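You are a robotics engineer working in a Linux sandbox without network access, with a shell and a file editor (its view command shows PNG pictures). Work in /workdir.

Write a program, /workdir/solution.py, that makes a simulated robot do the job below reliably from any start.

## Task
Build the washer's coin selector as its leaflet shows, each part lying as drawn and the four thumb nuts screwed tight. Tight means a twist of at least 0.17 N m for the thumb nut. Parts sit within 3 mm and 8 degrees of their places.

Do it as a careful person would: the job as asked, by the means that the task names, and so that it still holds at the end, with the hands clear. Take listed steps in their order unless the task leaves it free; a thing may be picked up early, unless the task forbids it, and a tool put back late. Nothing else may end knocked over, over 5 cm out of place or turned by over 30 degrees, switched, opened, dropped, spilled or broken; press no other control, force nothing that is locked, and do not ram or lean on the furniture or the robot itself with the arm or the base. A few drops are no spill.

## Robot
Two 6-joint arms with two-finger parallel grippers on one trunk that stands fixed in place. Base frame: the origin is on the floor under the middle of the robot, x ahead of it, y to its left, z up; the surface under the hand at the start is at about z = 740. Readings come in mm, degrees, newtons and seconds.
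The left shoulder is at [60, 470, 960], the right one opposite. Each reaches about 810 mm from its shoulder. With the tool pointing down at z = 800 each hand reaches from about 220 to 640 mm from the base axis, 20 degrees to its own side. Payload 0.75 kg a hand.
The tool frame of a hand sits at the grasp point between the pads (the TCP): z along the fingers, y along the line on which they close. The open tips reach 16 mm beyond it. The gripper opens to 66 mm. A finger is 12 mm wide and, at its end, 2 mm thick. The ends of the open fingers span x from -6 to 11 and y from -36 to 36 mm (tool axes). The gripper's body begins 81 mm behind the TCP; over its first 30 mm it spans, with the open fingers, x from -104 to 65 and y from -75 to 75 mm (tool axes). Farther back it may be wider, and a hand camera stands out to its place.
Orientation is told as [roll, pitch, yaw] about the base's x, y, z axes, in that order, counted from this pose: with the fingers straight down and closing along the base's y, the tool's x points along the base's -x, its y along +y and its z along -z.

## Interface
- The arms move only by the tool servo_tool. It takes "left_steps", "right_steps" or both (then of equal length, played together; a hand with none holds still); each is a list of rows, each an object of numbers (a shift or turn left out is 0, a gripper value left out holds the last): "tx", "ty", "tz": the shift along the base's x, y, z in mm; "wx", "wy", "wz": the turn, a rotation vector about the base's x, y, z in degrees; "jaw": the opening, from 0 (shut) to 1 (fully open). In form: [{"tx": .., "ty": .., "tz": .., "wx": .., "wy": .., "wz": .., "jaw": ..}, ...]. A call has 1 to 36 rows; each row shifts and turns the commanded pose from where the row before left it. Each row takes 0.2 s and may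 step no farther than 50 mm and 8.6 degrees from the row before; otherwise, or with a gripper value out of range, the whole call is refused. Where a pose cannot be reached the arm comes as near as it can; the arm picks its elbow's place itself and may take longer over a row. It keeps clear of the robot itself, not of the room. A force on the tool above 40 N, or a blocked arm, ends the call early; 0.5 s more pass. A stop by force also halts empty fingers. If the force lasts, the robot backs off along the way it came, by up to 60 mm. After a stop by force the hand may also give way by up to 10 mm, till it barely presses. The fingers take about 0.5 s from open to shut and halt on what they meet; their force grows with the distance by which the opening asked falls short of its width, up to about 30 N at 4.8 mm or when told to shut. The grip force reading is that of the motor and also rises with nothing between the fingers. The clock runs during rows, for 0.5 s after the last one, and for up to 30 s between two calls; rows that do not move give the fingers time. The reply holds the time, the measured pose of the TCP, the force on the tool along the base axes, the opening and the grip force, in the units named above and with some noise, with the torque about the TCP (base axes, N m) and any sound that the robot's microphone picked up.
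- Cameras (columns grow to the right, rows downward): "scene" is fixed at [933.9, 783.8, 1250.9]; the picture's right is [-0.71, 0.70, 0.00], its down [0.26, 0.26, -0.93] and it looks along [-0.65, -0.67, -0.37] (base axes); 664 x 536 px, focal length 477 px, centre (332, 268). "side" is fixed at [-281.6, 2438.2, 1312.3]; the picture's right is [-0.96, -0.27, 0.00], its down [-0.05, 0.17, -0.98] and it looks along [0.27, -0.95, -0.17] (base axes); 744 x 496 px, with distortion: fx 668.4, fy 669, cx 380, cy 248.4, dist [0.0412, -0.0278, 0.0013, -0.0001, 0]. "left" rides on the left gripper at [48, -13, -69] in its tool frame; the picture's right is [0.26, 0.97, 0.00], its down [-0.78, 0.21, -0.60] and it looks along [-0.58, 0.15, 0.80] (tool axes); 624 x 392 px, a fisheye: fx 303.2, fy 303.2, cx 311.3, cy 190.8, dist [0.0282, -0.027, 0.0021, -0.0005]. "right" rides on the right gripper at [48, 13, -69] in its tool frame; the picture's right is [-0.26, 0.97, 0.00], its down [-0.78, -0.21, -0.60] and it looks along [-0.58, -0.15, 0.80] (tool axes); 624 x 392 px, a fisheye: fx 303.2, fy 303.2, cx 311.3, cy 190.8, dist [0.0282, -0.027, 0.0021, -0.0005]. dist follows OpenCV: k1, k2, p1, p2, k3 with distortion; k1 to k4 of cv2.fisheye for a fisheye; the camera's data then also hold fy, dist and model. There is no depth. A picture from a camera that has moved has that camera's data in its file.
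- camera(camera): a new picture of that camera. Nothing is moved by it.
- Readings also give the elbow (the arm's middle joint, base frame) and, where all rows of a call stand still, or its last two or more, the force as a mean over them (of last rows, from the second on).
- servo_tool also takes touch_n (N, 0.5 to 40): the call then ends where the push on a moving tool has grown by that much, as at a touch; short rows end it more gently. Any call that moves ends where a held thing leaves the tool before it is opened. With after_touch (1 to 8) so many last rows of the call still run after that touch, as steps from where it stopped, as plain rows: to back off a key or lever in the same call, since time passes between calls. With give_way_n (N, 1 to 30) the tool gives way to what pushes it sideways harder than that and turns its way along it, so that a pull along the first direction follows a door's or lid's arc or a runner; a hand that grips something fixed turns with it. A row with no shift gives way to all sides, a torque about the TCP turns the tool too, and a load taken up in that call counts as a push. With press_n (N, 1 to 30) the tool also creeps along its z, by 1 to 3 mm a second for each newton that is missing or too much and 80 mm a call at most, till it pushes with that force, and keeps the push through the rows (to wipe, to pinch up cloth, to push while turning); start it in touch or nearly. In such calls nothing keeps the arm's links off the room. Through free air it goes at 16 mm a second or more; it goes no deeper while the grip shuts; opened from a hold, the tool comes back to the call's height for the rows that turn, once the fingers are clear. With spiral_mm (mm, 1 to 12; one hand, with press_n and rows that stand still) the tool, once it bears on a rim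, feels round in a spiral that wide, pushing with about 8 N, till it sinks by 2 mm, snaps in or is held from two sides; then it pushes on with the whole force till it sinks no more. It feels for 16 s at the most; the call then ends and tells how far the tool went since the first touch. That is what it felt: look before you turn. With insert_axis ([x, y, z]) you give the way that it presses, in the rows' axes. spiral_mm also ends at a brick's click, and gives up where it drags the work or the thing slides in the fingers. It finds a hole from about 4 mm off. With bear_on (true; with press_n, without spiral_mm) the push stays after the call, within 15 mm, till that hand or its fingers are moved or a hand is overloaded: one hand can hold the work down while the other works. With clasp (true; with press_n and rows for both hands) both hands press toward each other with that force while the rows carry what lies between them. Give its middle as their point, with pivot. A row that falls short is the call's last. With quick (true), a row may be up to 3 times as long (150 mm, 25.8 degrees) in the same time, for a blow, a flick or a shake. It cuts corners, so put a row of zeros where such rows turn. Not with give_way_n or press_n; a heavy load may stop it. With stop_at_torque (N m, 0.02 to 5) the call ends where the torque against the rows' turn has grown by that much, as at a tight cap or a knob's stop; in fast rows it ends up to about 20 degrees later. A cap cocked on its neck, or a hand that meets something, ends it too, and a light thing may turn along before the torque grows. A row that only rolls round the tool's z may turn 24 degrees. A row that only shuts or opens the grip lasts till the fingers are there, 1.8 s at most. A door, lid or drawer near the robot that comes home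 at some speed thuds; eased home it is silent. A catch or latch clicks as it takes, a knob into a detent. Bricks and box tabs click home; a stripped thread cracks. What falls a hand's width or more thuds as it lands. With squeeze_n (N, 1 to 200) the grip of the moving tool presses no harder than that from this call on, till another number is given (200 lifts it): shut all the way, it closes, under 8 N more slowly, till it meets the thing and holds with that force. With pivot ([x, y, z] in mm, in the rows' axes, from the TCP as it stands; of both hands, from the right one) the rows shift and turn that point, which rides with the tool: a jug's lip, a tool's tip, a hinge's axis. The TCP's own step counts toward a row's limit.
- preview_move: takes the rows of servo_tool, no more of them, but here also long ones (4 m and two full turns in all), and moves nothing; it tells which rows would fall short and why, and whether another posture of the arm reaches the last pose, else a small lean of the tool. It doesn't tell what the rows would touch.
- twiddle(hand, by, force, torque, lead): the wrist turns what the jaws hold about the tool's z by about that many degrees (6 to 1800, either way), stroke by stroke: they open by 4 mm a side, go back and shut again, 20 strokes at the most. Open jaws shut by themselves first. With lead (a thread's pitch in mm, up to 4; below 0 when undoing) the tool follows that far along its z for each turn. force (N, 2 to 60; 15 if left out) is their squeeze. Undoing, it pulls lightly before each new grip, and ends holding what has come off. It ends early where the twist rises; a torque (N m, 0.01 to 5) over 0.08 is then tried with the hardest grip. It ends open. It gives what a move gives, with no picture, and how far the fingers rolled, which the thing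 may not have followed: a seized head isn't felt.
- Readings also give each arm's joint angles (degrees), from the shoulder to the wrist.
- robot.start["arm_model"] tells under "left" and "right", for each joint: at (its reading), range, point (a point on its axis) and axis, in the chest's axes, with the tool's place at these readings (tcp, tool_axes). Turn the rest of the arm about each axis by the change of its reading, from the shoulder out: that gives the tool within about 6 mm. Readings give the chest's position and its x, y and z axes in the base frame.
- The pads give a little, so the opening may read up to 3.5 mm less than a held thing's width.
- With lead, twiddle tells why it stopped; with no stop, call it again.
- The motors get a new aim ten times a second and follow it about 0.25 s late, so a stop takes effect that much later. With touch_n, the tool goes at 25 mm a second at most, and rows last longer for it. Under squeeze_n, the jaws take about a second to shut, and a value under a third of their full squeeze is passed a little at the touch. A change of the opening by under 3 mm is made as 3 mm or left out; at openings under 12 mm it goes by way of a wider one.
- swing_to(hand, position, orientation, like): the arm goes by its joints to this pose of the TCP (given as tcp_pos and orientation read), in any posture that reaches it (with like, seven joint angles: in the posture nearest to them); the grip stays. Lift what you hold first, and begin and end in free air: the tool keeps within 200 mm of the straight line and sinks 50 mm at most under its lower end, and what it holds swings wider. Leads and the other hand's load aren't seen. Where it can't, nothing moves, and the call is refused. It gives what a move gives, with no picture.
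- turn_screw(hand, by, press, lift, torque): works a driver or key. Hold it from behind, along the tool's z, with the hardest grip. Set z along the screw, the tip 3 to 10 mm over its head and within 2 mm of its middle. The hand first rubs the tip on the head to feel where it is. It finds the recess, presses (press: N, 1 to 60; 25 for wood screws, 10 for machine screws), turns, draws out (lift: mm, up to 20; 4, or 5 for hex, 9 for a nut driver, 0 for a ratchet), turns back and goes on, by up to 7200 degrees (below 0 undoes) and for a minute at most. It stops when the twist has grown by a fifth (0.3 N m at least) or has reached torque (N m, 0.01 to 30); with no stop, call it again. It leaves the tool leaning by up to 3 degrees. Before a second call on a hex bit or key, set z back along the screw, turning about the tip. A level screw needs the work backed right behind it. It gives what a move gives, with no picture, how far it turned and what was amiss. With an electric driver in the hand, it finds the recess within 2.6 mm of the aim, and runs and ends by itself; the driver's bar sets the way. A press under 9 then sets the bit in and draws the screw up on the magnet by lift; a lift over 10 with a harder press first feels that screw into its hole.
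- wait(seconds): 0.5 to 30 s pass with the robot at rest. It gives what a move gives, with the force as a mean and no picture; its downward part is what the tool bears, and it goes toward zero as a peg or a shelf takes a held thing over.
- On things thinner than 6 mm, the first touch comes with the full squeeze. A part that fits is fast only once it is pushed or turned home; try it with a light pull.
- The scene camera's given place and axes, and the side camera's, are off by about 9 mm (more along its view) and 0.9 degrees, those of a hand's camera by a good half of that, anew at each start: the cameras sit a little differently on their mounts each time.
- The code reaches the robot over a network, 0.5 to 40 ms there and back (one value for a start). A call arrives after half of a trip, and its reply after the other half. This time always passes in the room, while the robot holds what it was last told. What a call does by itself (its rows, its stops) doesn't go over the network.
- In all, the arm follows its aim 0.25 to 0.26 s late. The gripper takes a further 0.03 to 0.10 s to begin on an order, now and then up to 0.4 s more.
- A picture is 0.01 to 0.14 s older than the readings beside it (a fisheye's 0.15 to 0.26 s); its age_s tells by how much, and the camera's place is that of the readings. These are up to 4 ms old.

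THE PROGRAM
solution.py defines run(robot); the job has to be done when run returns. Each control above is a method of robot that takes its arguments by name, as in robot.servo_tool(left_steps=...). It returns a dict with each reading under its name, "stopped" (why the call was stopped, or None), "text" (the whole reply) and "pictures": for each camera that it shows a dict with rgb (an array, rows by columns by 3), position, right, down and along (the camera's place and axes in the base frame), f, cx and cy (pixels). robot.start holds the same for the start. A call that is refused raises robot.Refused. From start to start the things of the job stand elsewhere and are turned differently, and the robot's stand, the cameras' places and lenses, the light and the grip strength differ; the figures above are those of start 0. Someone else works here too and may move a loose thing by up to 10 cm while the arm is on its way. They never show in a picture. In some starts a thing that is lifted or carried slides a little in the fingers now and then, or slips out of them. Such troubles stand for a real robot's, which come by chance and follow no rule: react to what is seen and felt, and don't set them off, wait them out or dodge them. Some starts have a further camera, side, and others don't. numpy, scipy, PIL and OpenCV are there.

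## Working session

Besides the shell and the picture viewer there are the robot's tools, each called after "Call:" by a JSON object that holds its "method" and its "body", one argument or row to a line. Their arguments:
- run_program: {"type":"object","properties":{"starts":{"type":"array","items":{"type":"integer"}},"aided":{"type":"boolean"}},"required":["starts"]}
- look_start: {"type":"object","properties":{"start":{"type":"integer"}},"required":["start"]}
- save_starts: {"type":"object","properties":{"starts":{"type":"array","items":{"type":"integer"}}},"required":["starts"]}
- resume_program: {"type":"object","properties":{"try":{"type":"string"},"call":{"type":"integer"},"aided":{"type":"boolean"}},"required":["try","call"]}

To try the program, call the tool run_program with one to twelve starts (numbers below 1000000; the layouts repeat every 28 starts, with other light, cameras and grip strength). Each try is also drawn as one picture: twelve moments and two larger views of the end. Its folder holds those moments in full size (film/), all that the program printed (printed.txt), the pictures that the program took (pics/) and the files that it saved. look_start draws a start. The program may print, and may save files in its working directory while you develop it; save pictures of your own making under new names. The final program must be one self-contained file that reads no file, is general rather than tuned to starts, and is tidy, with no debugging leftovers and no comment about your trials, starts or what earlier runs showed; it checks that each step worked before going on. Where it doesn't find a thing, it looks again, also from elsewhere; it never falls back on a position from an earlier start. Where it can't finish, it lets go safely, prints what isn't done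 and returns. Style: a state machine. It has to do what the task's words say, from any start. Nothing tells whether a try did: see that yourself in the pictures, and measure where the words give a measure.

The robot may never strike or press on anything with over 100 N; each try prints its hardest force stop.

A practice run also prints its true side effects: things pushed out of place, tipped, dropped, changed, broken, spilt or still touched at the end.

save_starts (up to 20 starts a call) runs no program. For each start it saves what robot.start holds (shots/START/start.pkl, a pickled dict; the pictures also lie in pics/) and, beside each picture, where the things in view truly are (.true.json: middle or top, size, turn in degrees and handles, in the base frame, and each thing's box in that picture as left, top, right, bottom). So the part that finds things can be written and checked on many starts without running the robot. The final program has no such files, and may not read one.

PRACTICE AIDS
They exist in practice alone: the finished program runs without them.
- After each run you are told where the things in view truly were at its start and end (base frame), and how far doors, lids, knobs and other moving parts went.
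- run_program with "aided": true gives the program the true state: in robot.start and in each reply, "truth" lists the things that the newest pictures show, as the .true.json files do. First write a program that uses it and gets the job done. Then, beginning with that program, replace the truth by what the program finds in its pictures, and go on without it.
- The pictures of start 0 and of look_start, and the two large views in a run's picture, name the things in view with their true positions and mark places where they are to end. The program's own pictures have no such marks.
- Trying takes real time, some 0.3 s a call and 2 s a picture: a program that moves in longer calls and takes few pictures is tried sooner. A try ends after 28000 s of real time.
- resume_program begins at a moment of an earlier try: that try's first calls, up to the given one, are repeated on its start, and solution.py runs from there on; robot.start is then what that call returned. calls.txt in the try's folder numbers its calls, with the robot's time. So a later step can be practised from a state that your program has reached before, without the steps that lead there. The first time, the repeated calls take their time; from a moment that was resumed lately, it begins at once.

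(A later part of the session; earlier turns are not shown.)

```bash
cd /workdir && cat src/a_geometry.py src/b_models.py
```

```text
"""Builds the washer's coin selector as its leaflet shows.

Lengths are in mm and angles in degrees. A pose is a 4 x 4 matrix.
"""
import os
import time
from collections import Counter
from functools import lru_cache

os.environ.setdefault("OPENBLAS_NUM_THREADS", "1")

import cv2
import numpy as np
from scipy.optimize import linear_sum_assignment
from scipy.spatial import ConvexHull, cKDTree
from scipy.spatial.transform import Rotation

# ------------------------------------------------------------------------------------------------ poses

EX, EY, EZ = np.eye(3)
TOOL_DOWN = np.diag([-1.0, 1.0, -1.0])


def unit(v):
    v = np.asarray(v, float)
    return v / np.maximum(np.linalg.norm(v, axis=-1, keepdims=True), 1e-9)


def spin(vector):
    """Rotation matrix of a rotation vector in degrees."""
    return cv2.Rodrigues(np.radians(np.asarray(vector, float)))[0]


def spin_vector(R):
    return Rotation.from_matrix(R).as_rotvec(degrees=True)


def angle(a, b):
    return float(np.degrees(np.arccos(np.clip(unit(a) @ unit(b), -1, 1))))


def heading(v):
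    return float(np.degrees(np.arctan2(v[1], v[0])))


def wrap(degrees):
    return (degrees + 180) % 360 - 180


def pose(R=np.eye(3), t=(0, 0, 0)):
    T = np.eye(4)
    T[:3, :3], T[:3, 3] = R, t
    return T


def inverse(T):
    return pose(T[:3, :3].T, -T[:3, :3].T @ T[:3, 3])


def carry(T, points):
    return np.asarray(points, float) @ T[:3, :3].T + T[:3, 3]


def shifted(T, offset):
    return pose(T[:3, :3], T[:3, 3] + offset)


def turned(T, vector, about):
    R = spin(vector)
    return pose(R @ T[:3, :3], R @ (T[:3, 3] - about) + about)


def nudged(T, step):
    """T after a step of three turns about its own origin and three shifts."""
    return pose(spin(step[:3]) @ T[:3, :3], T[:3, 3] + step[3:])


def step_between(A, B):
    """The step with which nudged() takes A to B."""
    return np.r_[spin_vector(B[:3, :3] @ A[:3, :3].T), B[:3, 3] - A[:3, 3]]


def lever(offset):
    """The matrix that turns a step of a body about one point into the same step about the point `offset` away."""
    A = np.eye(6)
    A[3:, :3] = np.radians(np.cross(np.eye(3), offset)).T
    return A


def aligning(a, b):
    """The smallest rotation that takes direction a to direction b."""
    axis = np.cross(a, b)
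    if np.linalg.norm(axis) < 1e-6:
        axis = np.cross(a, EY if abs(a[1]) < 0.9 else EX)
    return spin(unit(axis) * angle(a, b))


def stiffness(turn_sd, shift_sd, axes=np.eye(3)):
    """Weights of a pose prior whose standard deviations are given along the columns of axes."""
    W = np.zeros((6, 6))
    W[:3, :3] = axes.T / np.broadcast_to(turn_sd, 3)[:, None]
    W[3:, 3:] = axes.T / np.broadcast_to(shift_sd, 3)[:, None]
    return W


# ------------------------------------------------------------------------------------------------ shapes

class Solid:
    """A convex body, kept as its corners and its bounding planes."""

    def __init__(self, corners):
        self.corners = np.asarray(corners, float)
        self.planes = np.unique(ConvexHull(self.corners).equations.round(4), axis=0)
        self.middle = (self.corners.min(0) + self.corners.max(0)) / 2
        self.reach = np.linalg.norm(self.corners - self.middle, axis=1).max()

    def distance(self, points):
        """Distance from the surface, negative inside; too small beside corners."""
        return (points @ self.planes[:, :3].T + self.planes[:, 3]).max(-1)

    def hides(self, eye, points, margin):
        start = self.planes[:, :3] @ eye + self.planes[:, 3] - margin
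        slope = (points - eye) @ self.planes[:, :3].T
        cut = -start / np.where(np.abs(slope) < 1e-9, 1e-9, slope)
        enter = np.where(slope < 0, cut, 0).max(1)
        leave = np.where(slope >= 0, cut, 1).min(1)
        return np.maximum(enter, 0) < np.minimum(leave, 1)


def edge_samples(a, b, n1, n2, radius, spacing):
    """Rows of (corner point, tangent, the two faces' normals, rounding radius, side) along a straight edge."""
    a, b = np.asarray(a, float), np.asarray(b, float)
    count = max(1, int(np.linalg.norm(b - a) / spacing))
    share = (np.arange(count) + 0.75) / (count + 0.5)
    rest = np.r_[unit(b - a), n1, n2, radius, 0]
    return np.c_[a + share[:, None] * (b - a), np.tile(rest, (count, 1))]


def ring_samples(u, v, r, z, up, outward, radius, spacing):
    count = max(12, int(2 * np.pi * r / spacing))
    a = np.arange(count) * 2 * np.pi / count
    out = np.c_[np.cos(a), np.sin(a), 0 * a]
    return np.c_[out * r + [u, v, z], np.cross(EZ, out), np.tile(EZ * up, (count, 1)), out * outward,
                 np.full(count, radius), np.zeros(count)]


class Prism(Solid):
    """An upright prism over a convex outline that runs anticlockwise. A bevel makes its top face smaller."""

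    def __init__(self, outline, z0, z1, radius=0.3, spacing=2.0, bevel=0.0):
        outline = np.asarray(outline, float)
        foot, top = (np.c_[ring, np.full(len(ring), z)] for ring, z in ((outline, z0), (widened(outline, -bevel), z1)))
        super().__init__(np.r_[foot, top])
        out = unit(np.cross(np.roll(foot, -1, 0) - foot, EZ))
        rows = []
        for i in range(len(outline)):
            rows += [edge_samples(top[i - 1], top[i], EZ, out[i - 1], radius, spacing),
                     edge_samples(foot[i - 1], foot[i], -EZ, out[i - 1], radius, spacing),
                     edge_samples(foot[i], top[i], out[i - 1], out[i], radius, spacing)]
        self.edges = np.vstack(rows)


class Cylinder(Solid):
    def __init__(self, u, v, r, z0, z1, radius=0.3, spacing=2.0):
        a = np.arange(16) * np.pi / 8
        ring = np.c_[u + r * np.cos(a), v + r * np.sin(a), 0 * a]
        super().__init__(np.r_[ring + z0 * EZ, ring + z1 * EZ])
        flank = edge_samples([u, v, z0], [u, v, z1], 0 * EZ, 0 * EZ, r, spacing)
        side = np.eye(14)[13]
        self.edges = np.vstack([ring_samples(u, v, r, z1, 1, 1, radius, spacing),
                                ring_samples(u, v, r, z0, -1, 1, radius, spacing), flank + side, flank - side])


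def rectangle(u, v, width, depth):
    return np.array([[-1, -1], [1, -1], [1, 1], [-1, 1]]) * [width / 2, depth / 2] + [u, v]


def widened(outline, by):
    along = unit(np.roll(outline, -1, 0) - outline)
    out = along[:, ::-1] * [1, -1]
    before = np.roll(out, 1, 0)
    return outline + by * (out + before) / (1 + (out * before).sum(1, keepdims=True))


def block(u, v, width, depth, z0, z1, **style):
    return Prism(rectangle(u, v, width, depth), z0, z1, **style)


def bore(u, v, diameter, z0, z1):
    """The two rims of a through hole."""
    return np.r_[ring_samples(u, v, diameter / 2, z1, 1, -1, 0.2, 1.3),
                 ring_samples(u, v, diameter / 2, z0, -1, -1, 0.2, 1.3)]


def painted(outline, z, spacing=2.5):
    """The border of a flat mark on a top face."""
    ring = np.c_[outline, np.full(len(outline), z)]
    return np.vstack([edge_samples(a, b, EZ, EZ, 0, spacing) for a, b in zip(ring, np.roll(ring, -1, 0))])


class Shape:
    """A rigid thing made of convex solids, with the edges by which it is found in pictures."""

    def __init__(self, solids, marks=(), plain=()):
        self.solids = list(solids) + list(plain)
        rows = []
        for solid in solids:
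            E = solid.edges
            probes = [E[:, :3] + 0.3 * (E[:, 6:9] - E[:, 9:12]), E[:, :3] + 0.3 * (E[:, 9:12] - E[:, 6:9])]
            buried = np.zeros(len(E), bool)
            for other in self.solids:
                if other is not solid:
                    buried |= (other.distance(probes[1]) < 0) | (other.distance(E[:, :3]) < -0.1)
            rows.append(E[~buried])
        self.edges = np.vstack(rows + list(marks) + [np.zeros((0, 14))])
        self.corners = np.vstack([solid.corners for solid in self.solids] or [self.edges[:, :3]])
        self.reach = np.linalg.norm(self.corners, axis=1).max()

    def distance(self, points):
        return np.min([solid.distance(points) for solid in self.solids], axis=0)

    def hides(self, eye, points, margin=0.0):
        hidden = np.zeros(len(points), bool)
        way = unit(points - eye)
        for solid in self.solids:
            offset = solid.middle - eye
            near = offset @ offset - (way @ offset) ** 2 < (solid.reach + margin + 0.1) ** 2
            near &= ~hidden
            if near.any():
                hidden[near] = solid.hides(eye, points[near], margin)
        return hidden

    def outline(self, eye):
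        """For an eye in the shape's frame: each edge sample's seen point, its outward direction where it is a
        silhouette (else zero), and whether the shape itself leaves it visible."""
        E = self.edges
        corner, tangent, n1, n2, radius, side = E[:, :3], E[:, 3:6], E[:, 6:9], E[:, 9:12], E[:, 12:13], E[:, 13]
        to_eye = unit(eye - corner)
        sees1, sees2 = (n1 * to_eye).sum(1) > 0, (n2 * to_eye).sum(1) > 0
        across = unit(np.cross(tangent, to_eye))
        across *= np.where(side != 0, side, np.sign((across * (n1 + n2)).sum(1)))[:, None]
        silhouette = (sees1 != sees2) | (side != 0)
        centre = corner - radius * (n1 + n2) / np.maximum(1 + (n1 * n2).sum(1, keepdims=True), 0.2)
        points = centre + radius * np.where(silhouette[:, None], across, unit(n1 + n2))
        probe = np.where((side != 0)[:, None], points + 0.1 * across, corner + 0.1 * (n1 + n2))
        visible = sees1 | sees2 | (side != 0)
        visible[visible] = ~self.hides(eye, probe[visible])
        return points, across * silhouette[:, None], visible




# ------------------------------------------------------------------------------------------------ the kit

TABLE, MAT, PLATE_TOP = 740.0, 751.0, 761.0
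STUDS = [(-83, 53), (83, 53), (-83, -53), (83, -53)]
STUD_TOP, COVER_TOP, PIN_TOP, POCKET_TOP = 35.0, 20.0, 11.0, 4.0
WEDGE = np.array([(-13, -12), (13, -12), (0, 12)], float)


def seat(u, v, w, turn=0.0):
    """A pose on the plate, whose frame has u to the right, v away from the robot and w up from its top face."""
    return pose(spin(turn * EZ), (u, v, w))


class Grip:
    """A way to hold a part: the fingers close along `across` on the point `middle`, `width` apart."""

    def __init__(self, middle, across, width, cost=0.0):
        self.middle, self.across, self.width, self.cost = np.array(middle, float), unit(across), width, cost


class Kind:
    """A sort of part. Its frame lies in the middle of its box, with z up as it sits in the selector.

    `twins` are the turns that leave it looking the same; a round part may also be turned freely about z.
    `catch` is how far over its seat it meets the pins or walls that take it, and it slides down on them until it is
    `short_of_seat` over it."""

    def __init__(self, name, tint, shape, seats, catch, grips, twins=(), is_round=False, holes=(), short_of_seat=0.0):
        self.name, self.tint, self.shape, self.seats, self.catch = name, tint, shape, seats, catch
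        self.grips, self.is_round, self.holes, self.short_of_seat = grips, is_round, holes, short_of_seat
        self.twins = [np.eye(4)] + [pose(spin(turn)) for turn in twins]
        self.half_height = -shape.corners[:, 2].min()


def drilled(solids, holes, diameter=5.7, z0=-7.0, z1=7.0):
    return Shape(solids, [bore(u, v, diameter, z0, z1) for u, v in holes])


def round_grips(diameter, length):
    return [Grip((0, 0, 0), EX, diameter), Grip((0, 0, 0), EZ, length, 0.5)]


def bar_grips(across, width, offsets, height=0.0):
    return [Grip((offset, 0, height), across, width, abs(offset) / 12) for offset in offsets]


# A tint is a range of hue, saturation and value.
RED, ORANGE = [(-15, 16), (0.25, 1), (0.1, 1)], [(12, 46), (0.5, 1), (0.15, 1)]
BRASS, YELLOW = [(22, 68), (0.5, 1), (0.1, 1)], [(40, 70), (0.3, 1), (0.2, 1)]
GREEN, BLUE = [(90, 140), (0.28, 1), (0.08, 1)], [(185, 235), (0.25, 1), (0.1, 1)]
WHITE, STEEL, DARK = [(-90, 270), (0, 0.38), (0.45, 1)], [(-90, 110), (0, 0.62), (0.15, 1)], [(-90, 115), (0, 0.55), (0, 0.6)]
FLIP, HALF_TURNS = [180 * EX], [180 * EZ, 180 * EX, 180 * EY]
ROLLER = Kind("roller", WHITE, drilled([Cylinder(0, 0, 9, -7, 7, 0.6)], [(0, 0)]), [seat(34, 30, 7)], PIN_TOP,
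              round_grips(18, 14), FLIP, True, [(0, 0)])
SHORT_RAMP = Kind("short ramp", ORANGE, drilled([block(0, 0, 48, 12, -7, 7, radius=0.4)], [(-15, 0), (15, 0)]),
                  [seat(38, -12, 7, 18)], PIN_TOP,
                  bar_grips(EY, 12, (0, -12, 12)) + bar_grips(EZ, 14, [0]) + [Grip((0, 0, 0), EX, 48, 0.7)], HALF_TURNS,
                  holes=[(-15, 0), (15, 0)])
LONG_RAMP = Kind("long ramp", BRASS, drilled([block(0, 0, 68, 12, -7, 7, radius=0.2)], [(-24, 0), (24, 0)]),
                 [seat(-33, 28, 7, -14)], PIN_TOP, bar_grips(EY, 12, (0, -12, 12, -22, 22)) + bar_grips(EZ, 14, [0]), HALF_TURNS,
                 holes=[(-24, 0), (24, 0)])
ANVIL = Kind("anvil", STEEL, Shape([block(0, 0, 14, 22, -7, 7, radius=0.1, bevel=0.6)]), [seat(82, 12, 7)],
             POCKET_TOP, [Grip((0, 0, 0), EX, 14), Grip((0, 0, 0), EY, 22, 0.3), Grip((0, 0, 0), EZ, 14)], HALF_TURNS)
MAGNET = Kind("magnet", DARK, Shape([Cylinder(0, 0, 8, -7, 7, 1.0)]), [seat(6, 53, 7)], POCKET_TOP,
              round_grips(16, 14), FLIP, True)
PARTING_WEDGE = Kind("wedge", RED, Shape([Prism(WEDGE, -7, 7, 0.2)]), [seat(0, -47, 7)], POCKET_TOP,
                     [Grip((0, 0, 0), EY, 24), Grip((0, -3, 0), EZ, 14)], [180 * EY])
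SWITCH = Kind("switch", DARK, drilled([block(0, -1.5, 30, 16, -7, 7, radius=0.4), block(-8, 8, 6, 3, -3, 3)],
                                        [(-9, -1.5), (9, -1.5)]), [seat(46, -44.5, 7)], PIN_TOP,
              [Grip((0, -1.5, 0), EX, 30), Grip((5, -1.5, 0), EY, 16, 0.3), Grip((0, -1.5, 0), EZ, 14)],
              holes=[(-9, -1.5), (9, -1.5)])
LEVER = Kind("lever", GREEN, drilled([Cylinder(21, 0, 8, -7, 7, 0.4), block(-2, 0, 44, 8, -7, 7, radius=0.4),
                                        block(-26, 0, 6, 20, -7, 7, radius=1.0)], [(21, 0)]),
             [seat(-87, -8, 7)], PIN_TOP,
             bar_grips(EY, 8, (3, -8)) + [Grip((0, 0, 0), EX, 58, 1.5), Grip((0, 0, 0), EZ, 14)], FLIP, holes=[(21, 0)])
CRADLE = Kind("cradle", BLUE, drilled([Cylinder(-10, -4.5, 8, -7, 7, 0.4), block(4, -4.5, 28, 8, -7, 7, radius=0.4),
                                         block(-10, 4, 8, 17, -7, 7, radius=0.4)], [(-10, -4.5)]),
              [seat(-23, -13.5, 7)], PIN_TOP,
              [Grip((8, -4.5, 0), EY, 8), Grip((0, -4.5, 0), EX, 36, 0.7), Grip((-10, 0, 0), EY, 25, 0.7),
               Grip((-6, -4.5, 0), EZ, 14)], holes=[(-10, -4.5)])
SPACER = Kind("spacer", YELLOW, drilled([Cylinder(0, 0, 7, -8, 8, 0.6)], [(0, 0)], 6.8, -8.0, 8.0),
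              [seat(u, v, 8) for u, v in STUDS], STUD_TOP, round_grips(14, 16), FLIP, True, [(0, 0)])
NUT = Kind("nut", BRASS,
           drilled([Cylinder(0, 0, 12.4, -2.4, 6.5, 1.2), Cylinder(0, 0, 6.5, -6.5, -2.4)], [(0, 0)], 5.5, -6.5, 6.5),
           [seat(u, v, COVER_TOP + 6.5) for u, v in STUDS], STUD_TOP - COVER_TOP,
           [Grip((0, 0, 2), EX, 25), Grip((0, 0, 0), EZ, 13, 0.5)], (), True, [(0, 0)], 5.5)
COVER = Kind("cover", DARK,
             Shape([block(0, 0, 50, 12, -7, 11, radius=0.8)],
                   [painted(rectangle(0, 0, 194, 134), -7.2, 7.0)]
                   + [ring_samples(u, v, 3.75, -7.2, 1, -1, 0, 2.0) for u, v in STUDS]),
             [seat(0, 0, 27)], STUD_TOP - 16, bar_grips(EY, 12, (0, -12, 12), 4) + [Grip((0, 0, 4), EX, 50, 0.3)], [180 * EZ], holes=STUDS)
COVER.half_height = 11.0
LEAFLET_STEPS = [[ROLLER, SHORT_RAMP, LONG_RAMP], [ANVIL, MAGNET, PARTING_WEDGE], [SWITCH, LEVER, CRADLE],
                 [SPACER], [COVER], [NUT]]
KINDS = [kind for step in LEAFLET_STEPS for kind in step]


def pocket(inner, outer):
    """The rims and feet of a pocket's wall."""
    rows = []
    for outline, sign in ((inner, -1), (outer, 1)):
        ring = np.c_[outline, np.zeros(len(outline))]
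        for a, b in zip(ring, np.roll(ring, -1, 0)):
            n = sign * unit(np.cross(b - a, EZ))
            rows += [edge_samples(a + POCKET_TOP * EZ, b + POCKET_TOP * EZ, EZ, n, 0, 2.7),
                     edge_samples(a, b, n, n, 0, 2.7)]
    return np.vstack(rows)


def base_plate():
    """The plate's shape, and the solids on it that the fingers have to keep clear of."""
    fine = dict(radius=0.05, spacing=2.3)
    solids = [Cylinder(u, v, 3, 14.8, STUD_TOP, 1.7, 2.7) for u, v in STUDS]
    solids += [Cylinder(u, v, 2.9, 0, 15.8, **fine) for u, v in STUDS]
    for kind in (ROLLER, SHORT_RAMP, LONG_RAMP, SWITCH, LEVER, CRADLE):
        solids += [Cylinder(*carry(kind.seats[0], [u, v, 0])[:2], 2.5, 0, 9.9, **fine) for u, v in kind.holes]
    solids += [block(u, v + side * 6.3, 5.8, 2.2, 0, 4, **fine) for u, v in ((-11, -18), (-90, -8)) for side in (1, -1)]
    solids += [block(-47.4 + side * 15, 63.4, 3, 6.8, 0, 7.8, **fine) for side in (1, -1)]
    around = np.arange(20) * np.pi / 10
    pockets = [rectangle(82, 12, 14, 22), 8 * np.c_[np.cos(around), np.sin(around)] + (6, 53), WEDGE + (0, -47)]
    marks = [pocket(widened(outline, 0.55), widened(outline, 2.65)) for outline in pockets]
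    marks += [painted(rectangle(*label), 0, 2.7) for label in ((-47.4, 62.2, 26.6, 8.3), (-45, -61, 30, 8), (45, -61, 30, 8))]
    slab = block(0, 0, 193.6, 133.9, -10.3, -0.15, radius=3.3, spacing=5.3)
    return Shape(solids + [slab], marks), solids + [slab] + [Prism(widened(p, 2.65), 0, POCKET_TOP) for p in pockets]


PLATE, PLATE_SOLIDS = base_plate()
PLATE_BLOCK = Shape([], plain=[block(0, 0, 194, 134, -10, 2)] + PLATE_SOLIDS[:4])

# The bench is told in the frame of the mat's top face, with u to the right and v away from the robot.
MAT_HALF = np.array([450.0, 170.0])
MAT_GREEN = Shape([], [painted(rectangle(0, 0, 890, 330), 0, 6.0)])
MAT_SLAB = Shape([], plain=[block(0, 0, 898, 338, -11, -2.5)])
BATTENS = Shape([block(-275, 90 + side * 35, 150, 10, 0, 14) for side in (1, -1)])
BASKET = Shape([block(428, 295, 304, 200, -11, 80, spacing=6.0)], plain=[block(428, 320, 304, 150, -11, 130)])
LEAFLET = Shape([], [painted(rectangle(0, 160, 420, 320), 0, 8.0)], plain=[block(0, 160, 420, 330, -20, -0.5)])
LEAFLET_SLOPE = 60.0

# ------------------------------------------------------------------------------------------------ the gripper

FULL_OPENING = 66.0
CLEAR_HEIGHT = 820.0
GRIPPER_BODY = Solid([(x, y, z) for x in (-104, 65) for y in (-75, 75) for z in (-81, -150)])
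CAMERA_BODY = Solid([(x, y, z) for x, z in ((66, -56), (30, -83), (44, -101), (80, -74)) for y in (-38, 38)])
GRIPPER_SKIN = np.array([(x, y, z) for x in np.linspace(-104, 65, 8) for y in np.linspace(-75, 75, 6) for z in (-81, -150)])
GRIPPER_CORNERS = np.r_[GRIPPER_BODY.corners, CAMERA_BODY.corners, [(x, y, 16) for x in (-2, 9) for y in (-35, 35)]]
FINGER_NEAR_EDGE = np.array([(8.41, 1.88, 16), (19.64, 25.79, -40)])
FINGER_FAR_EDGE = np.array([(-1.31, 0.03, 16), (-26.33, 6.79, -55)])
FINGER_TIP_EDGE = np.array([(-1.2, 0.02, 15.65), (8.3, 0.14, 15.92)])


def on_finger(points, side, opening):
    return (np.array(points, float) + [0, opening / 2, 0]) * [1, side, 1]


@lru_cache(maxsize=None)
def fingers(opening):
    """Both fingers in the tool's frame, each as a blade and the thick root behind it."""
    blade = [*FINGER_NEAR_EDGE, *FINGER_FAR_EDGE, (8.4, 0, 16), (-1.3, 2, 16), (19.6, 5, -40), (-26, 22, -55)]
    root = [(x, y, z) for y in (6, 26) for x, z in ((20, -38), (26, -48), (26, -58), (10, -85), (-38, -85), (-26, -55))]
    return Shape([], plain=[Solid(on_finger(part, side, opening)) for side in (1, -1) for part in (blade, root)])


def finger_edges(opening):
    """The straight edges of the fingers that a hand camera sees against the room."""
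    marks = []
    for side in (1, -1):
        for (a, b), spacing in ((FINGER_NEAR_EDGE, 2.4), (FINGER_FAR_EDGE, 2.8), (FINGER_TIP_EDGE, 1.2)):
            marks.append(edge_samples(*on_finger([a + 0.05 * (b - a), a + 0.85 * (b - a)], side, opening), EX, EX, 0, spacing))
    return Shape([], marks)
```

```bash
cd /workdir && cat src/c_vision.py src/d_arm.py
```

```text
# ------------------------------------------------------------------------------------------------ pictures

class Picture:
    """A picture of a hand camera. `camera` is its pose; `blockers` lists (shape, pose, margin) that may hide things."""

    BINS = 8

    def __init__(self, data, camera, blockers=()):
        self.data, self.rgb = data, data["rgb"]
        self.camera, self.blockers = camera, list(blockers)
        self.focal = np.array([data["f"], data.get("fy", data["f"])])
        self.centre = np.array([data["cx"], data["cy"]])
        self.dist = np.asarray(data["dist"], float)[:4]
        self.size = np.array(self.rgb.shape[1::-1])
        self.smooth = cv2.GaussianBlur(self.rgb.astype(np.float32), (0, 0), 0.7)
        steps = np.linalg.norm(self.smooth[2::3, ::3] - self.smooth[:-2:3, ::3], axis=2) / 2
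        self.faint = max(2.0, 2.5 * float(np.percentile(steps[steps > 0], 35)))
        self._responses = None

    @property
    def eye(self):
        return self.camera[:3, 3]

    def _stretch(self, theta):
        t, k = theta * theta, self.dist
        return 1 + t * (k[0] + t * (k[1] + t * (k[2] + t * k[3])))

    def project(self, points):
        c = (points - self.eye) @ self.camera[:3, :3]
        r = np.maximum(np.hypot(c[..., 0], c[..., 1]), 1e-9)
        theta = np.minimum(np.arctan2(r, c[..., 2]), 1.5)
        return self.centre + self.focal * c[..., :2] * (theta * self._stretch(theta) / r)[..., None]

    def rays(self, pixels):
        xy = (np.asarray(pixels, float) - self.centre) / self.focal
        r = np.maximum(np.linalg.norm(xy, axis=-1, keepdims=True), 1e-9)
        theta = r
        for _ in range(6):
            theta = r / self._stretch(theta)
        return np.concatenate([xy * np.sin(theta) / r, np.cos(theta)], -1) @ self.camera[:3, :3].T

    def onto(self, pixels, z):
        """Where the pixels' rays meet the level plane at height z."""
        way = self.rays(pixels)
        return self.eye + way * (z - self.eye[2]) / np.minimum(way[..., 2:], -0.02)

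    def inside(self, pixels, border=4):
        lit = np.linalg.norm(pixels - self.centre, axis=-1) < 0.52 * self.size[0] - border
        return lit & (pixels >= border).all(-1) & (pixels < self.size - 1 - border).all(-1)

    def shows(self, points, pixels=None):
        seen = self.inside(self.project(points) if pixels is None else pixels)
        for shape, T, margin in self.blockers:
            if seen.any():
                back = inverse(T)
                seen[seen] = ~shape.hides(carry(back, self.eye), carry(back, points[seen]), margin)
        return seen

    def colours(self, pixels):
        if not np.size(pixels):
            return np.zeros((0, 3))
        grid = np.asarray(pixels, np.float32).reshape(-1, np.shape(pixels)[-2], 2)
        found = cv2.remap(self.smooth, grid, None, cv2.INTER_LINEAR, borderMode=cv2.BORDER_REPLICATE)
        return found.reshape(np.shape(pixels)[:-1] + (3,))

    def responses(self):
        """For each of BINS directions, how clearly an edge runs across that direction within a pixel or so."""
        if self._responses is None:
            image = cv2.GaussianBlur(self.smooth, (0, 0), 0.7)
            gx, gy = (cv2.Sobel(image, cv2.CV_32F, dx, 1 - dx, scale=0.125) for dx in (1, 0))
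            xx, yy, xy = (gx * gx).sum(2), (gy * gy).sum(2), (gx * gy).sum(2)
            power = np.sqrt((xx - yy) ** 2 + 4 * xy ** 2) + 1e-6
            strength = power / (power + self.faint ** 2)
            crest = strength * np.sqrt(power / cv2.dilate(power, np.ones((5, 5))))
            maps = []
            for k in range(self.BINS):
                double = 2 * np.pi * k / self.BINS
                along = np.maximum(((xx - yy) * np.cos(double) + 2 * xy * np.sin(double)) / power, 0)
                maps.append(cv2.dilate(np.uint8(255 * crest * along * along), np.ones((3, 3))))
            self._responses = np.array(maps)
        return self._responses

    def trace(self, shape, T):
        """The visible edge samples of a shape: points, pixels, normals (outward on silhouettes), silhouette flags."""
        points, outward, visible = shape.outline(carry(inverse(T), self.eye))
        points = carry(T, points[visible])
        pixels = self.project(points)
        seen = self.shows(points, pixels)
        points, pixels, outward = points[seen], pixels[seen], outward[visible][seen] @ T[:3, :3].T
        along = self.project(points + 0.2 * shape.edges[visible, 3:6][seen] @ T[:3, :3].T) - pixels
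        normals = unit(along[:, ::-1] * [-1, 1])
        flip = ((self.project(points + 0.2 * outward) - pixels) * normals).sum(1) < 0
        normals[flip] *= -1
        return points, pixels, normals, outward.any(1)

    def nearest_edges(self, pixels, normals, span):
        """Along each normal, the offset of the likeliest edge within span pixels, and how clear it is (0 to 1)."""
        s = np.arange(-span - 1, span + 1.01, 0.5)
        grid = pixels[:, None] + s[None, :, None] * normals[:, None]
        side = normals[:, None, ::-1] * [-1.2, 1.2]
        before, middle, after = (self.colours(grid + k * side) for k in (-1, 0, 1))
        profile = (before + middle + after) / 3
        slope = np.linalg.norm(profile[:, 2:] - profile[:, :-2], axis=2)
        lengthwise = np.linalg.norm(after - before, axis=2)[:, 2:-2] / 2.4
        peak, s = slope[:, 1:-1], s[2:-2]
        clear = peak ** 2 / (peak ** 2 + self.faint ** 2 + 4 * lengthwise ** 2)
        clear *= (peak >= slope[:, :-2]) & (peak > slope[:, 2:])
        worth = clear * np.sqrt(peak / (peak.max(1, keepdims=True) + 1e-6)) * np.exp(-2 * (s / span) ** 2)
        i, j = np.arange(len(pixels)), worth.argmax(1)
        a, b, c = slope[i, j], slope[i, j + 1], slope[i, j + 2]
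        return s[j] + np.clip(0.25 * (a - c) / np.minimum(a - 2 * b + c, -1e-6), -0.3, 0.3), clear[i, j]

    def best_shift(self, shape, T, span):
        """Slides the shape's edges over the picture by up to span pixels. Returns the best score and pose."""
        _, pixels, normals, _ = self.trace(shape, T)
        if len(pixels) < 12:
            return 0.0, T
        every = max(1, len(pixels) // 90)
        bins = np.round(np.arctan2(normals[:, 1], normals[:, 0]) * self.BINS / np.pi).astype(int) % self.BINS
        steps = np.arange(-span, span + 1, 1 if span <= 8 else 2)
        u, v = (np.clip(pixels[::every, k, None].round().astype(int) + steps, 0, self.size[k] - 1) for k in (0, 1))
        scores = self.responses()[bins[::every, None, None], v[:, :, None], u[:, None, :]].mean(0) / 255
        row, column = np.unravel_index(scores.argmax(), scores.shape)
        middle = pixels.mean(0)
        old, new = self.rays([middle, middle + [steps[column], steps[row]]])
        return float(scores[row, column]), shifted(T, (new - old) * np.linalg.norm(T[:3, 3] - self.eye))


class Fit:
    """A fitted pose with its covariance. `score` is the share of its edges that the pictures confirm, and `weakest`
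    is that share among the edges of the least confirmed direction."""

    def __init__(self, T, score=0.0, weakest=0.0, count=0, covariance=np.eye(6) * 1e4):
        self.T, self.score, self.weakest, self.count, self.covariance = T, score, weakest, count, covariance


DIRECTIONS = np.array([np.cos(np.arange(6) * np.pi / 6), np.sin(np.arange(6) * np.pi / 6)])


def fit_pose(shape, pictures, T, weights, spans=(6, 4, 3, 2), expected=None):
    """Draws the shape's edges onto those of the pictures, held by a prior of the given weights about `expected`."""
    expected = T if expected is None else expected
    prior = weights.T @ weights
    result = Fit(T)
    for span in spans:
        seen = []
        for picture in pictures:
            points, pixels, normals, silhouette = picture.trace(shape, T)
            if len(points) >= 6:
                offsets, clear = picture.nearest_edges(pixels, normals, span)
                slopes = np.stack([((picture.project(points + 0.05 * e) - pixels) * normals).sum(1) / 0.05
                                   for e in np.eye(3)], 1)
                J = np.c_[np.radians(np.cross(points - T[:3, 3], slopes)), slopes]
                seen.append((J, offsets, clear, np.where(silhouette, 1.0, 0.5), normals))
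        if not seen:
            return Fit(T)
        J, offsets, clear, worth, normals = (np.concatenate(column) for column in zip(*seen))
        noise = 0.4 * np.sqrt(max(1.0, len(J) / 40))
        off_prior, step = step_between(expected, T), np.zeros(6)
        for scale in (span / 2, span / 3, span / 4):
            w = worth * clear / (1 + ((offsets - J @ step) / max(scale, 0.6)) ** 2) / noise ** 2
            information = J.T @ (J * w[:, None]) + prior
            step = np.linalg.solve(information, J.T @ (w * offsets) - prior @ off_prior)
        T = nudged(T, step)
        agree = clear * np.exp(-0.5 * ((offsets - J @ step) / 0.9) ** 2)
        shares = worth[:, None] * (normals @ DIRECTIONS) ** 6
        result = Fit(T, float(agree @ worth / worth.sum()), float((agree @ shares / (shares.sum(0) + 0.5)).min()), len(J),
                     np.linalg.inv(information))
    return result




# ------------------------------------------------------------------------------------------------ the arms

UPPER_ARM, FOREARM, HAND = 305.94, 300.0, 199.7
HAND_TO_TOOL = np.array([[0, 0, 1], [0, 1, 0], [-1, 0, 0]], float)


def hinge(axis, radians):
    c, s = np.cos(radians), np.sin(radians)
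    i, j = (axis + 1) % 3, (axis + 2) % 3
    R = np.zeros(np.shape(radians) + (3, 3))
    R[..., axis, axis], R[..., i, i], R[..., j, j], R[..., j, i], R[..., i, j] = 1, c, c, s, -s
    return R


def forward(shoulder, joints):
    """The tool's pose and the step that it makes per degree of each joint.

    The joints are: the arm's heading, the upper arm's dip below level, the elbow's bend, and the wrist's roll,
    pitch and second roll."""
    R, point, axes, points = np.eye(3), np.array(shoulder, float), [], []
    for axis, turn, length in zip((2, 1, 1, 0, 1, 0), np.radians(joints), (0, UPPER_ARM, FOREARM, 0, HAND, 0)):
        axes.append(R[:, axis])
        points.append(point)
        R = R @ hinge(axis, turn)
        point = point + length * R[:, 0]
    axes = np.array(axes)
    return pose(R @ HAND_TO_TOOL, point), np.c_[axes, np.radians(np.cross(axes, point - np.array(points)))].T


def backward(shoulder, T):
    """The joints for one pose or a stack of poses. Out of reach, the elbow's bend is zero."""
    wrist = T[..., :3, 3] - HAND * T[..., :3, 2] - shoulder
    x, y, z = np.moveaxis(wrist, -1, 0)
    bend = np.arccos(np.clip((x * x + y * y + z * z - UPPER_ARM ** 2 - FOREARM ** 2) / (2 * UPPER_ARM * FOREARM), -1, 1))
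    dip = -np.arctan2(z, np.hypot(x, y)) - np.arctan2(FOREARM * np.sin(bend), UPPER_ARM + FOREARM * np.cos(bend))
    swing = np.arctan2(y, x)
    N = hinge(1, -dip - bend) @ hinge(2, -swing) @ T[..., :3, :3] @ HAND_TO_TOOL.T
    return np.degrees(np.stack([swing, dip, bend, np.arctan2(N[..., 1, 0], -N[..., 2, 0]),
                                np.arccos(np.clip(N[..., 0, 0], -1, 1)), np.arctan2(N[..., 0, 1], N[..., 0, 2])], -1))


def reading_pose(reply, side):
    turn = Rotation.from_euler("xyz", reply[side + "_orientation"], degrees=True).as_matrix()
    return pose(turn @ TOOL_DOWN, reply[side + "_tcp_pos"])


def camera_pose(data):
    return pose(Rotation.from_matrix(np.array([data["right"], data["down"], data["along"]]).T).as_matrix(), data["position"])


def usual_lead(joints, ways):
    """By how much the command leads joints that last ran the given ways (1, -1, or 0 for neither)."""
    reach = (UPPER_ARM * np.cos(np.radians(joints[1])) + FOREARM * np.cos(np.radians(joints[1] + joints[2]))) / 540
    return np.array([0, -1.15 * reach, -0.38, 0, 0, 0]) + ways * np.array([0.15, 0.83 * reach, 0.2, 0.12, 0.12, 0.12])


class Slipped(Exception):
    """The part has left the fingers."""


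class Hindered(Exception):
    """A move that should have been free was stopped."""


class HandPicture(Picture):
    """A picture together with the posture in which the arm took it. `others` are its blockers beside the fingers."""

    def __init__(self, arm, data, joints, opening, others=()):
        self.arm, self.joints, self.opening, self.tool = arm, joints, opening, arm.pose_at(joints)
        super().__init__(data, self.tool @ arm.mount, [(fingers(round(opening)), self.tool, 1.0), *others])

    def anew(self, others=()):
        """The same picture, placed by the arm's latest calibration."""
        return HandPicture(self.arm, self.data, self.joints, self.opening, others)


class Arm:
    """One arm with its gripper and camera. Poses are those of the true fingers, as far as they are calibrated.

    The joints sag, and stick until their command leads them far enough. So the command is kept track of, and exact
    moves end with each joint running the same way every time, which makes its lead repeat."""

    ROWS = 36
    SETTLING_TIME = 0.5
    ROW_KEYS = ("wx", "wy", "wz", "tx", "ty", "tz")
    DEAD_BAND = np.array([0.3, 1.8, 1.1, 0.2, 0.6, 0.2])
    NEWTON_METRES_PER_DEGREE = 2.7

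    def __init__(self, robot, side):
        self.robot, self.side = robot, side
        self.sign = 1 if side == "left" else -1
        self.shoulder = np.array([60.0, 470.0 * self.sign, 960.0])
        self.offsets, self.flange = np.zeros(6), np.eye(4)
        self.given_mount = inverse(reading_pose(robot.start, side)) @ camera_pose(robot.start["pictures"][side])
        self.mount = self.given_mount
        self.command, self.ways = None, np.zeros(6)
        self.trim, self.trimmed_at = None, np.zeros(6)
        self.load = None
        self.take_in(robot.start)

    def take_in(self, reply):
        self.reply = reply
        self.joints = backward(self.shoulder, reading_pose(reply, self.side))
        self.opening = float(reply[self.side + "_grip_width"])
        if self.load and self.opening < self.load.grip.width - 5:
            self.command = None
            raise Slipped

    def pose_at(self, joints):
        return forward(self.shoulder, joints + self.offsets)[0] @ self.flange

    def joints_for(self, T):
        return backward(self.shoulder, T @ inverse(self.flange)) - self.offsets

    @property
    def tool(self):
        return self.pose_at(self.joints)

    def miss(self, T):
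        """How far the fingertips are from their place, with an error in height counting less."""
        step = lever(18 * self.tool[:3, 2]) @ step_between(self.tool, T)
        return float(np.linalg.norm(step * [0.2, 0.2, 0.4, 1, 1, 0.35]))

    def look(self, blockers=()):
        time.sleep(self.SETTLING_TIME)
        data = self.robot.camera(camera=self.side)["pictures"][self.side]
        self.joints = backward(self.shoulder, camera_pose(data) @ inverse(self.given_mount))
        return HandPicture(self, data, self.joints, self.opening, blockers)

    def swing(self, aim):
        """Sets the command to these joint values, which must be near the present ones."""
        T, self.command = forward(self.shoulder, aim)[0], None
        angles = Rotation.from_matrix(T[:3, :3] @ TOOL_DOWN).as_euler("xyz", degrees=True)
        try:
            self.take_in(self.robot.swing_to(hand=self.side, position=T[:3, 3].tolist(), orientation=angles.tolist(),
                                             like=list(self.reply[self.side + "_joint angles"])))
        except self.robot.Refused as refusal:
            raise Hindered(str(refusal)) from None
        self.command = T

    def relax(self):
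        """Sets the command to where it just holds the arm up."""
        self.ways = np.zeros(6)
        self.swing(self.joints + usual_lead(self.joints, self.ways))

    def rows_through(self, aims, step_mm=49.0):
        """The rows that take the command through these joint values."""
        if self.command is None:
            self.relax()
        rows, last = [], self.command
        for aim in aims:
            T = forward(self.shoulder, aim)[0]
            step = step_between(last, T)
            only_rolls = np.linalg.norm(np.r_[np.cross(step[:3], T[:3, 2]), step[3:]]) < 0.01
            count = int(max(np.linalg.norm(step[:3]) / (23.5 if only_rolls else 8.5), np.linalg.norm(step[3:]) / step_mm)) + 1
            rows += [dict(zip(self.ROW_KEYS, (step / count).tolist())) for _ in range(count)]
            last = T
        return rows

    def play(self, rows, **options):
        """Plays rows, in as many calls as they need. Returns why they were stopped, or None."""
        command, self.command = self.command, None
        for first in range(0, len(rows), self.ROWS):
            self.take_in(self.robot.servo_tool(**{self.side + "_steps": rows[first:first + self.ROWS]}, **options))
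            if self.reply["stopped"]:
                return self.reply["stopped"]
        if command is not None and "press_n" not in options:
            for row in rows:
                command = nudged(command, np.array([row.get(key, 0.0) for key in self.ROW_KEYS]))
            self.command = command
        return None

    def line(self, T, step_mm=15.0, start=None):
        """The joint path of a straight move to T."""
        start = self.tool if start is None else start
        step = step_between(start, T)
        count = int(max(np.linalg.norm(step[:3]) / 8, np.linalg.norm(step[3:]) / step_mm)) + 1
        return [self.joints_for(nudged(start, step * (k + 1) / count)) for k in range(count)]

    def aloft(self, T):
        """T, raised if need be until the gripper and its load pass over all that lies on the mat."""
        points = np.r_[GRIPPER_CORNERS, self.load.corners] if self.load else GRIPPER_CORNERS
        return shifted(T, EZ * max(0.0, CLEAR_HEIGHT - carry(T, points)[:, 2].min()))

    def route(self, stops):
        """The joint path that rises, goes by the joints from stop to stop, and comes straight down on the last."""
        start, end = self.tool, stops[-1]
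        stops = [self.aloft(T) for T in (start, *stops)]
        path = self.line(stops[0], 20.0) if stops[0][2, 3] > start[2, 3] + 1 else []
        for A, B in zip(stops, stops[1:]):
            a, b = self.joints_for(A), self.joints_for(B)
            span = np.abs(b - a)
            count = int(max(span[:3].max() / 4.2, span[3:].max() / 7.5, np.linalg.norm(B[:3, 3] - A[:3, 3]) / 40)) + 1
            path += [self.joints_for(self.aloft(self.pose_at(a + (b - a) * (k + 1) / count))) for k in range(count)]
        return path + (self.line(end, 15.0, stops[-1]) if stops[-1][2, 3] > end[2, 3] + 1 else [])

    def rows_along(self, path):
        """The rows that make the joints follow a path."""
        aims, last, ways = [], self.joints, self.ways
        for joints in path:
            moves = np.abs(joints - last) > 0.05
            ways, last = np.where(moves, np.sign(joints - last), ways), np.where(moves, joints, last)
            aims.append(joints + usual_lead(joints, ways))
        rows, self.ways = self.rows_through(aims), ways
        return rows

    def follow(self, path, opening=None, at_end=False):
        """Moves through free air along a joint path, and changes the opening on the way or at the end."""
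        rows = self.rows_along(path) + [{}]
        if opening is not None:
            rows[-at_end]["jaw"] = opening / FULL_OPENING
        if self.play(rows):
            raise Hindered(self.reply["stopped"])

    def screw(self, start, centre, turns, torque):
        """From the tool's pose `start`, goes through these clockwise turns about the upright through centre.

        Returns the turn reached; it ends early where that takes the torque."""
        path = [self.joints_for(turned(start, -EZ * turn, centre)) for turn in turns]
        self.play(self.rows_along(path), stop_at_torque=torque)
        return (heading(start[:, 1]) - heading(self.tool[:, 1]) + 20) % 360 - 20

    @property
    def twist(self):
        """The torque with which the fingers turn something clockwise about the upright, by the wrist's last motor."""
        axis = reading_pose(self.reply, self.side)[:3, 2]
        return float(axis @ self.reply[self.side + "_wrist_torque"] / axis[2])

    def travel(self, *stops, opening=None):
        if np.abs(self.joints_for(stops[-1]) - self.trimmed_at).max() > 12:
            self.trim = None
        self.follow(self.route(stops), opening)

    def rise(self, mm):
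        self.follow(self.line(shifted(self.tool, mm * EZ), 8.0))

    def come_down(self, T, blockers=()):
        """Comes down on T from a little above and takes a picture there. The miss trims the next command."""
        goal = self.joints_for(T)
        fall = goal - self.joints_for(shifted(T, 5 * EZ))
        self.ways = np.where(np.abs(fall) > 0.05, np.sign(fall), 1)
        trim, gain = (np.zeros(6), 0.9) if self.trim is None else (self.trim, 0.6)
        aim = goal + usual_lead(goal, self.ways) + trim
        self.swing(aim - self.ways * (np.maximum(np.abs(fall), 0.25) + self.DEAD_BAND))
        self.swing(aim)
        picture = self.look(blockers)
        self.trim, self.trimmed_at = np.clip(trim + gain * (goal - self.joints), -0.9, 0.9), goal
        note("  down", (lever(18 * T[:3, 2]) @ step_between(T, self.tool)), "trim", self.trim)  #D
        return picture

    def lower(self, T, push=0.0):
        """Goes on down to T after come_down, and then pushes for a moment with so many newtons."""
        goal = self.joints_for(T)
        aim = goal + (usual_lead(goal, self.ways) + self.trim) * [0, 1, 1, 1, 1, 1]
        torques = -push * np.degrees(forward(self.shoulder, goal)[1][5]) / 1000
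        pushing = aim + torques / self.NEWTON_METRES_PER_DEGREE
        return self.play(self.rows_through([aim, pushing, pushing, aim] if push else [aim, aim], 2.5))

    def set_opening(self, opening, **options):
        return self.play([{"jaw": float(np.clip(opening / FULL_OPENING, 0, 1))}], **options)

    def shut(self, squeeze=200.0):
        """Shuts the fingers until they press."""
        for _ in range(3):
            self.set_opening(0, squeeze_n=squeeze)
            if self.reply[self.side + "_finger_force"] > min(0.6 * squeeze, 12):
                break
```

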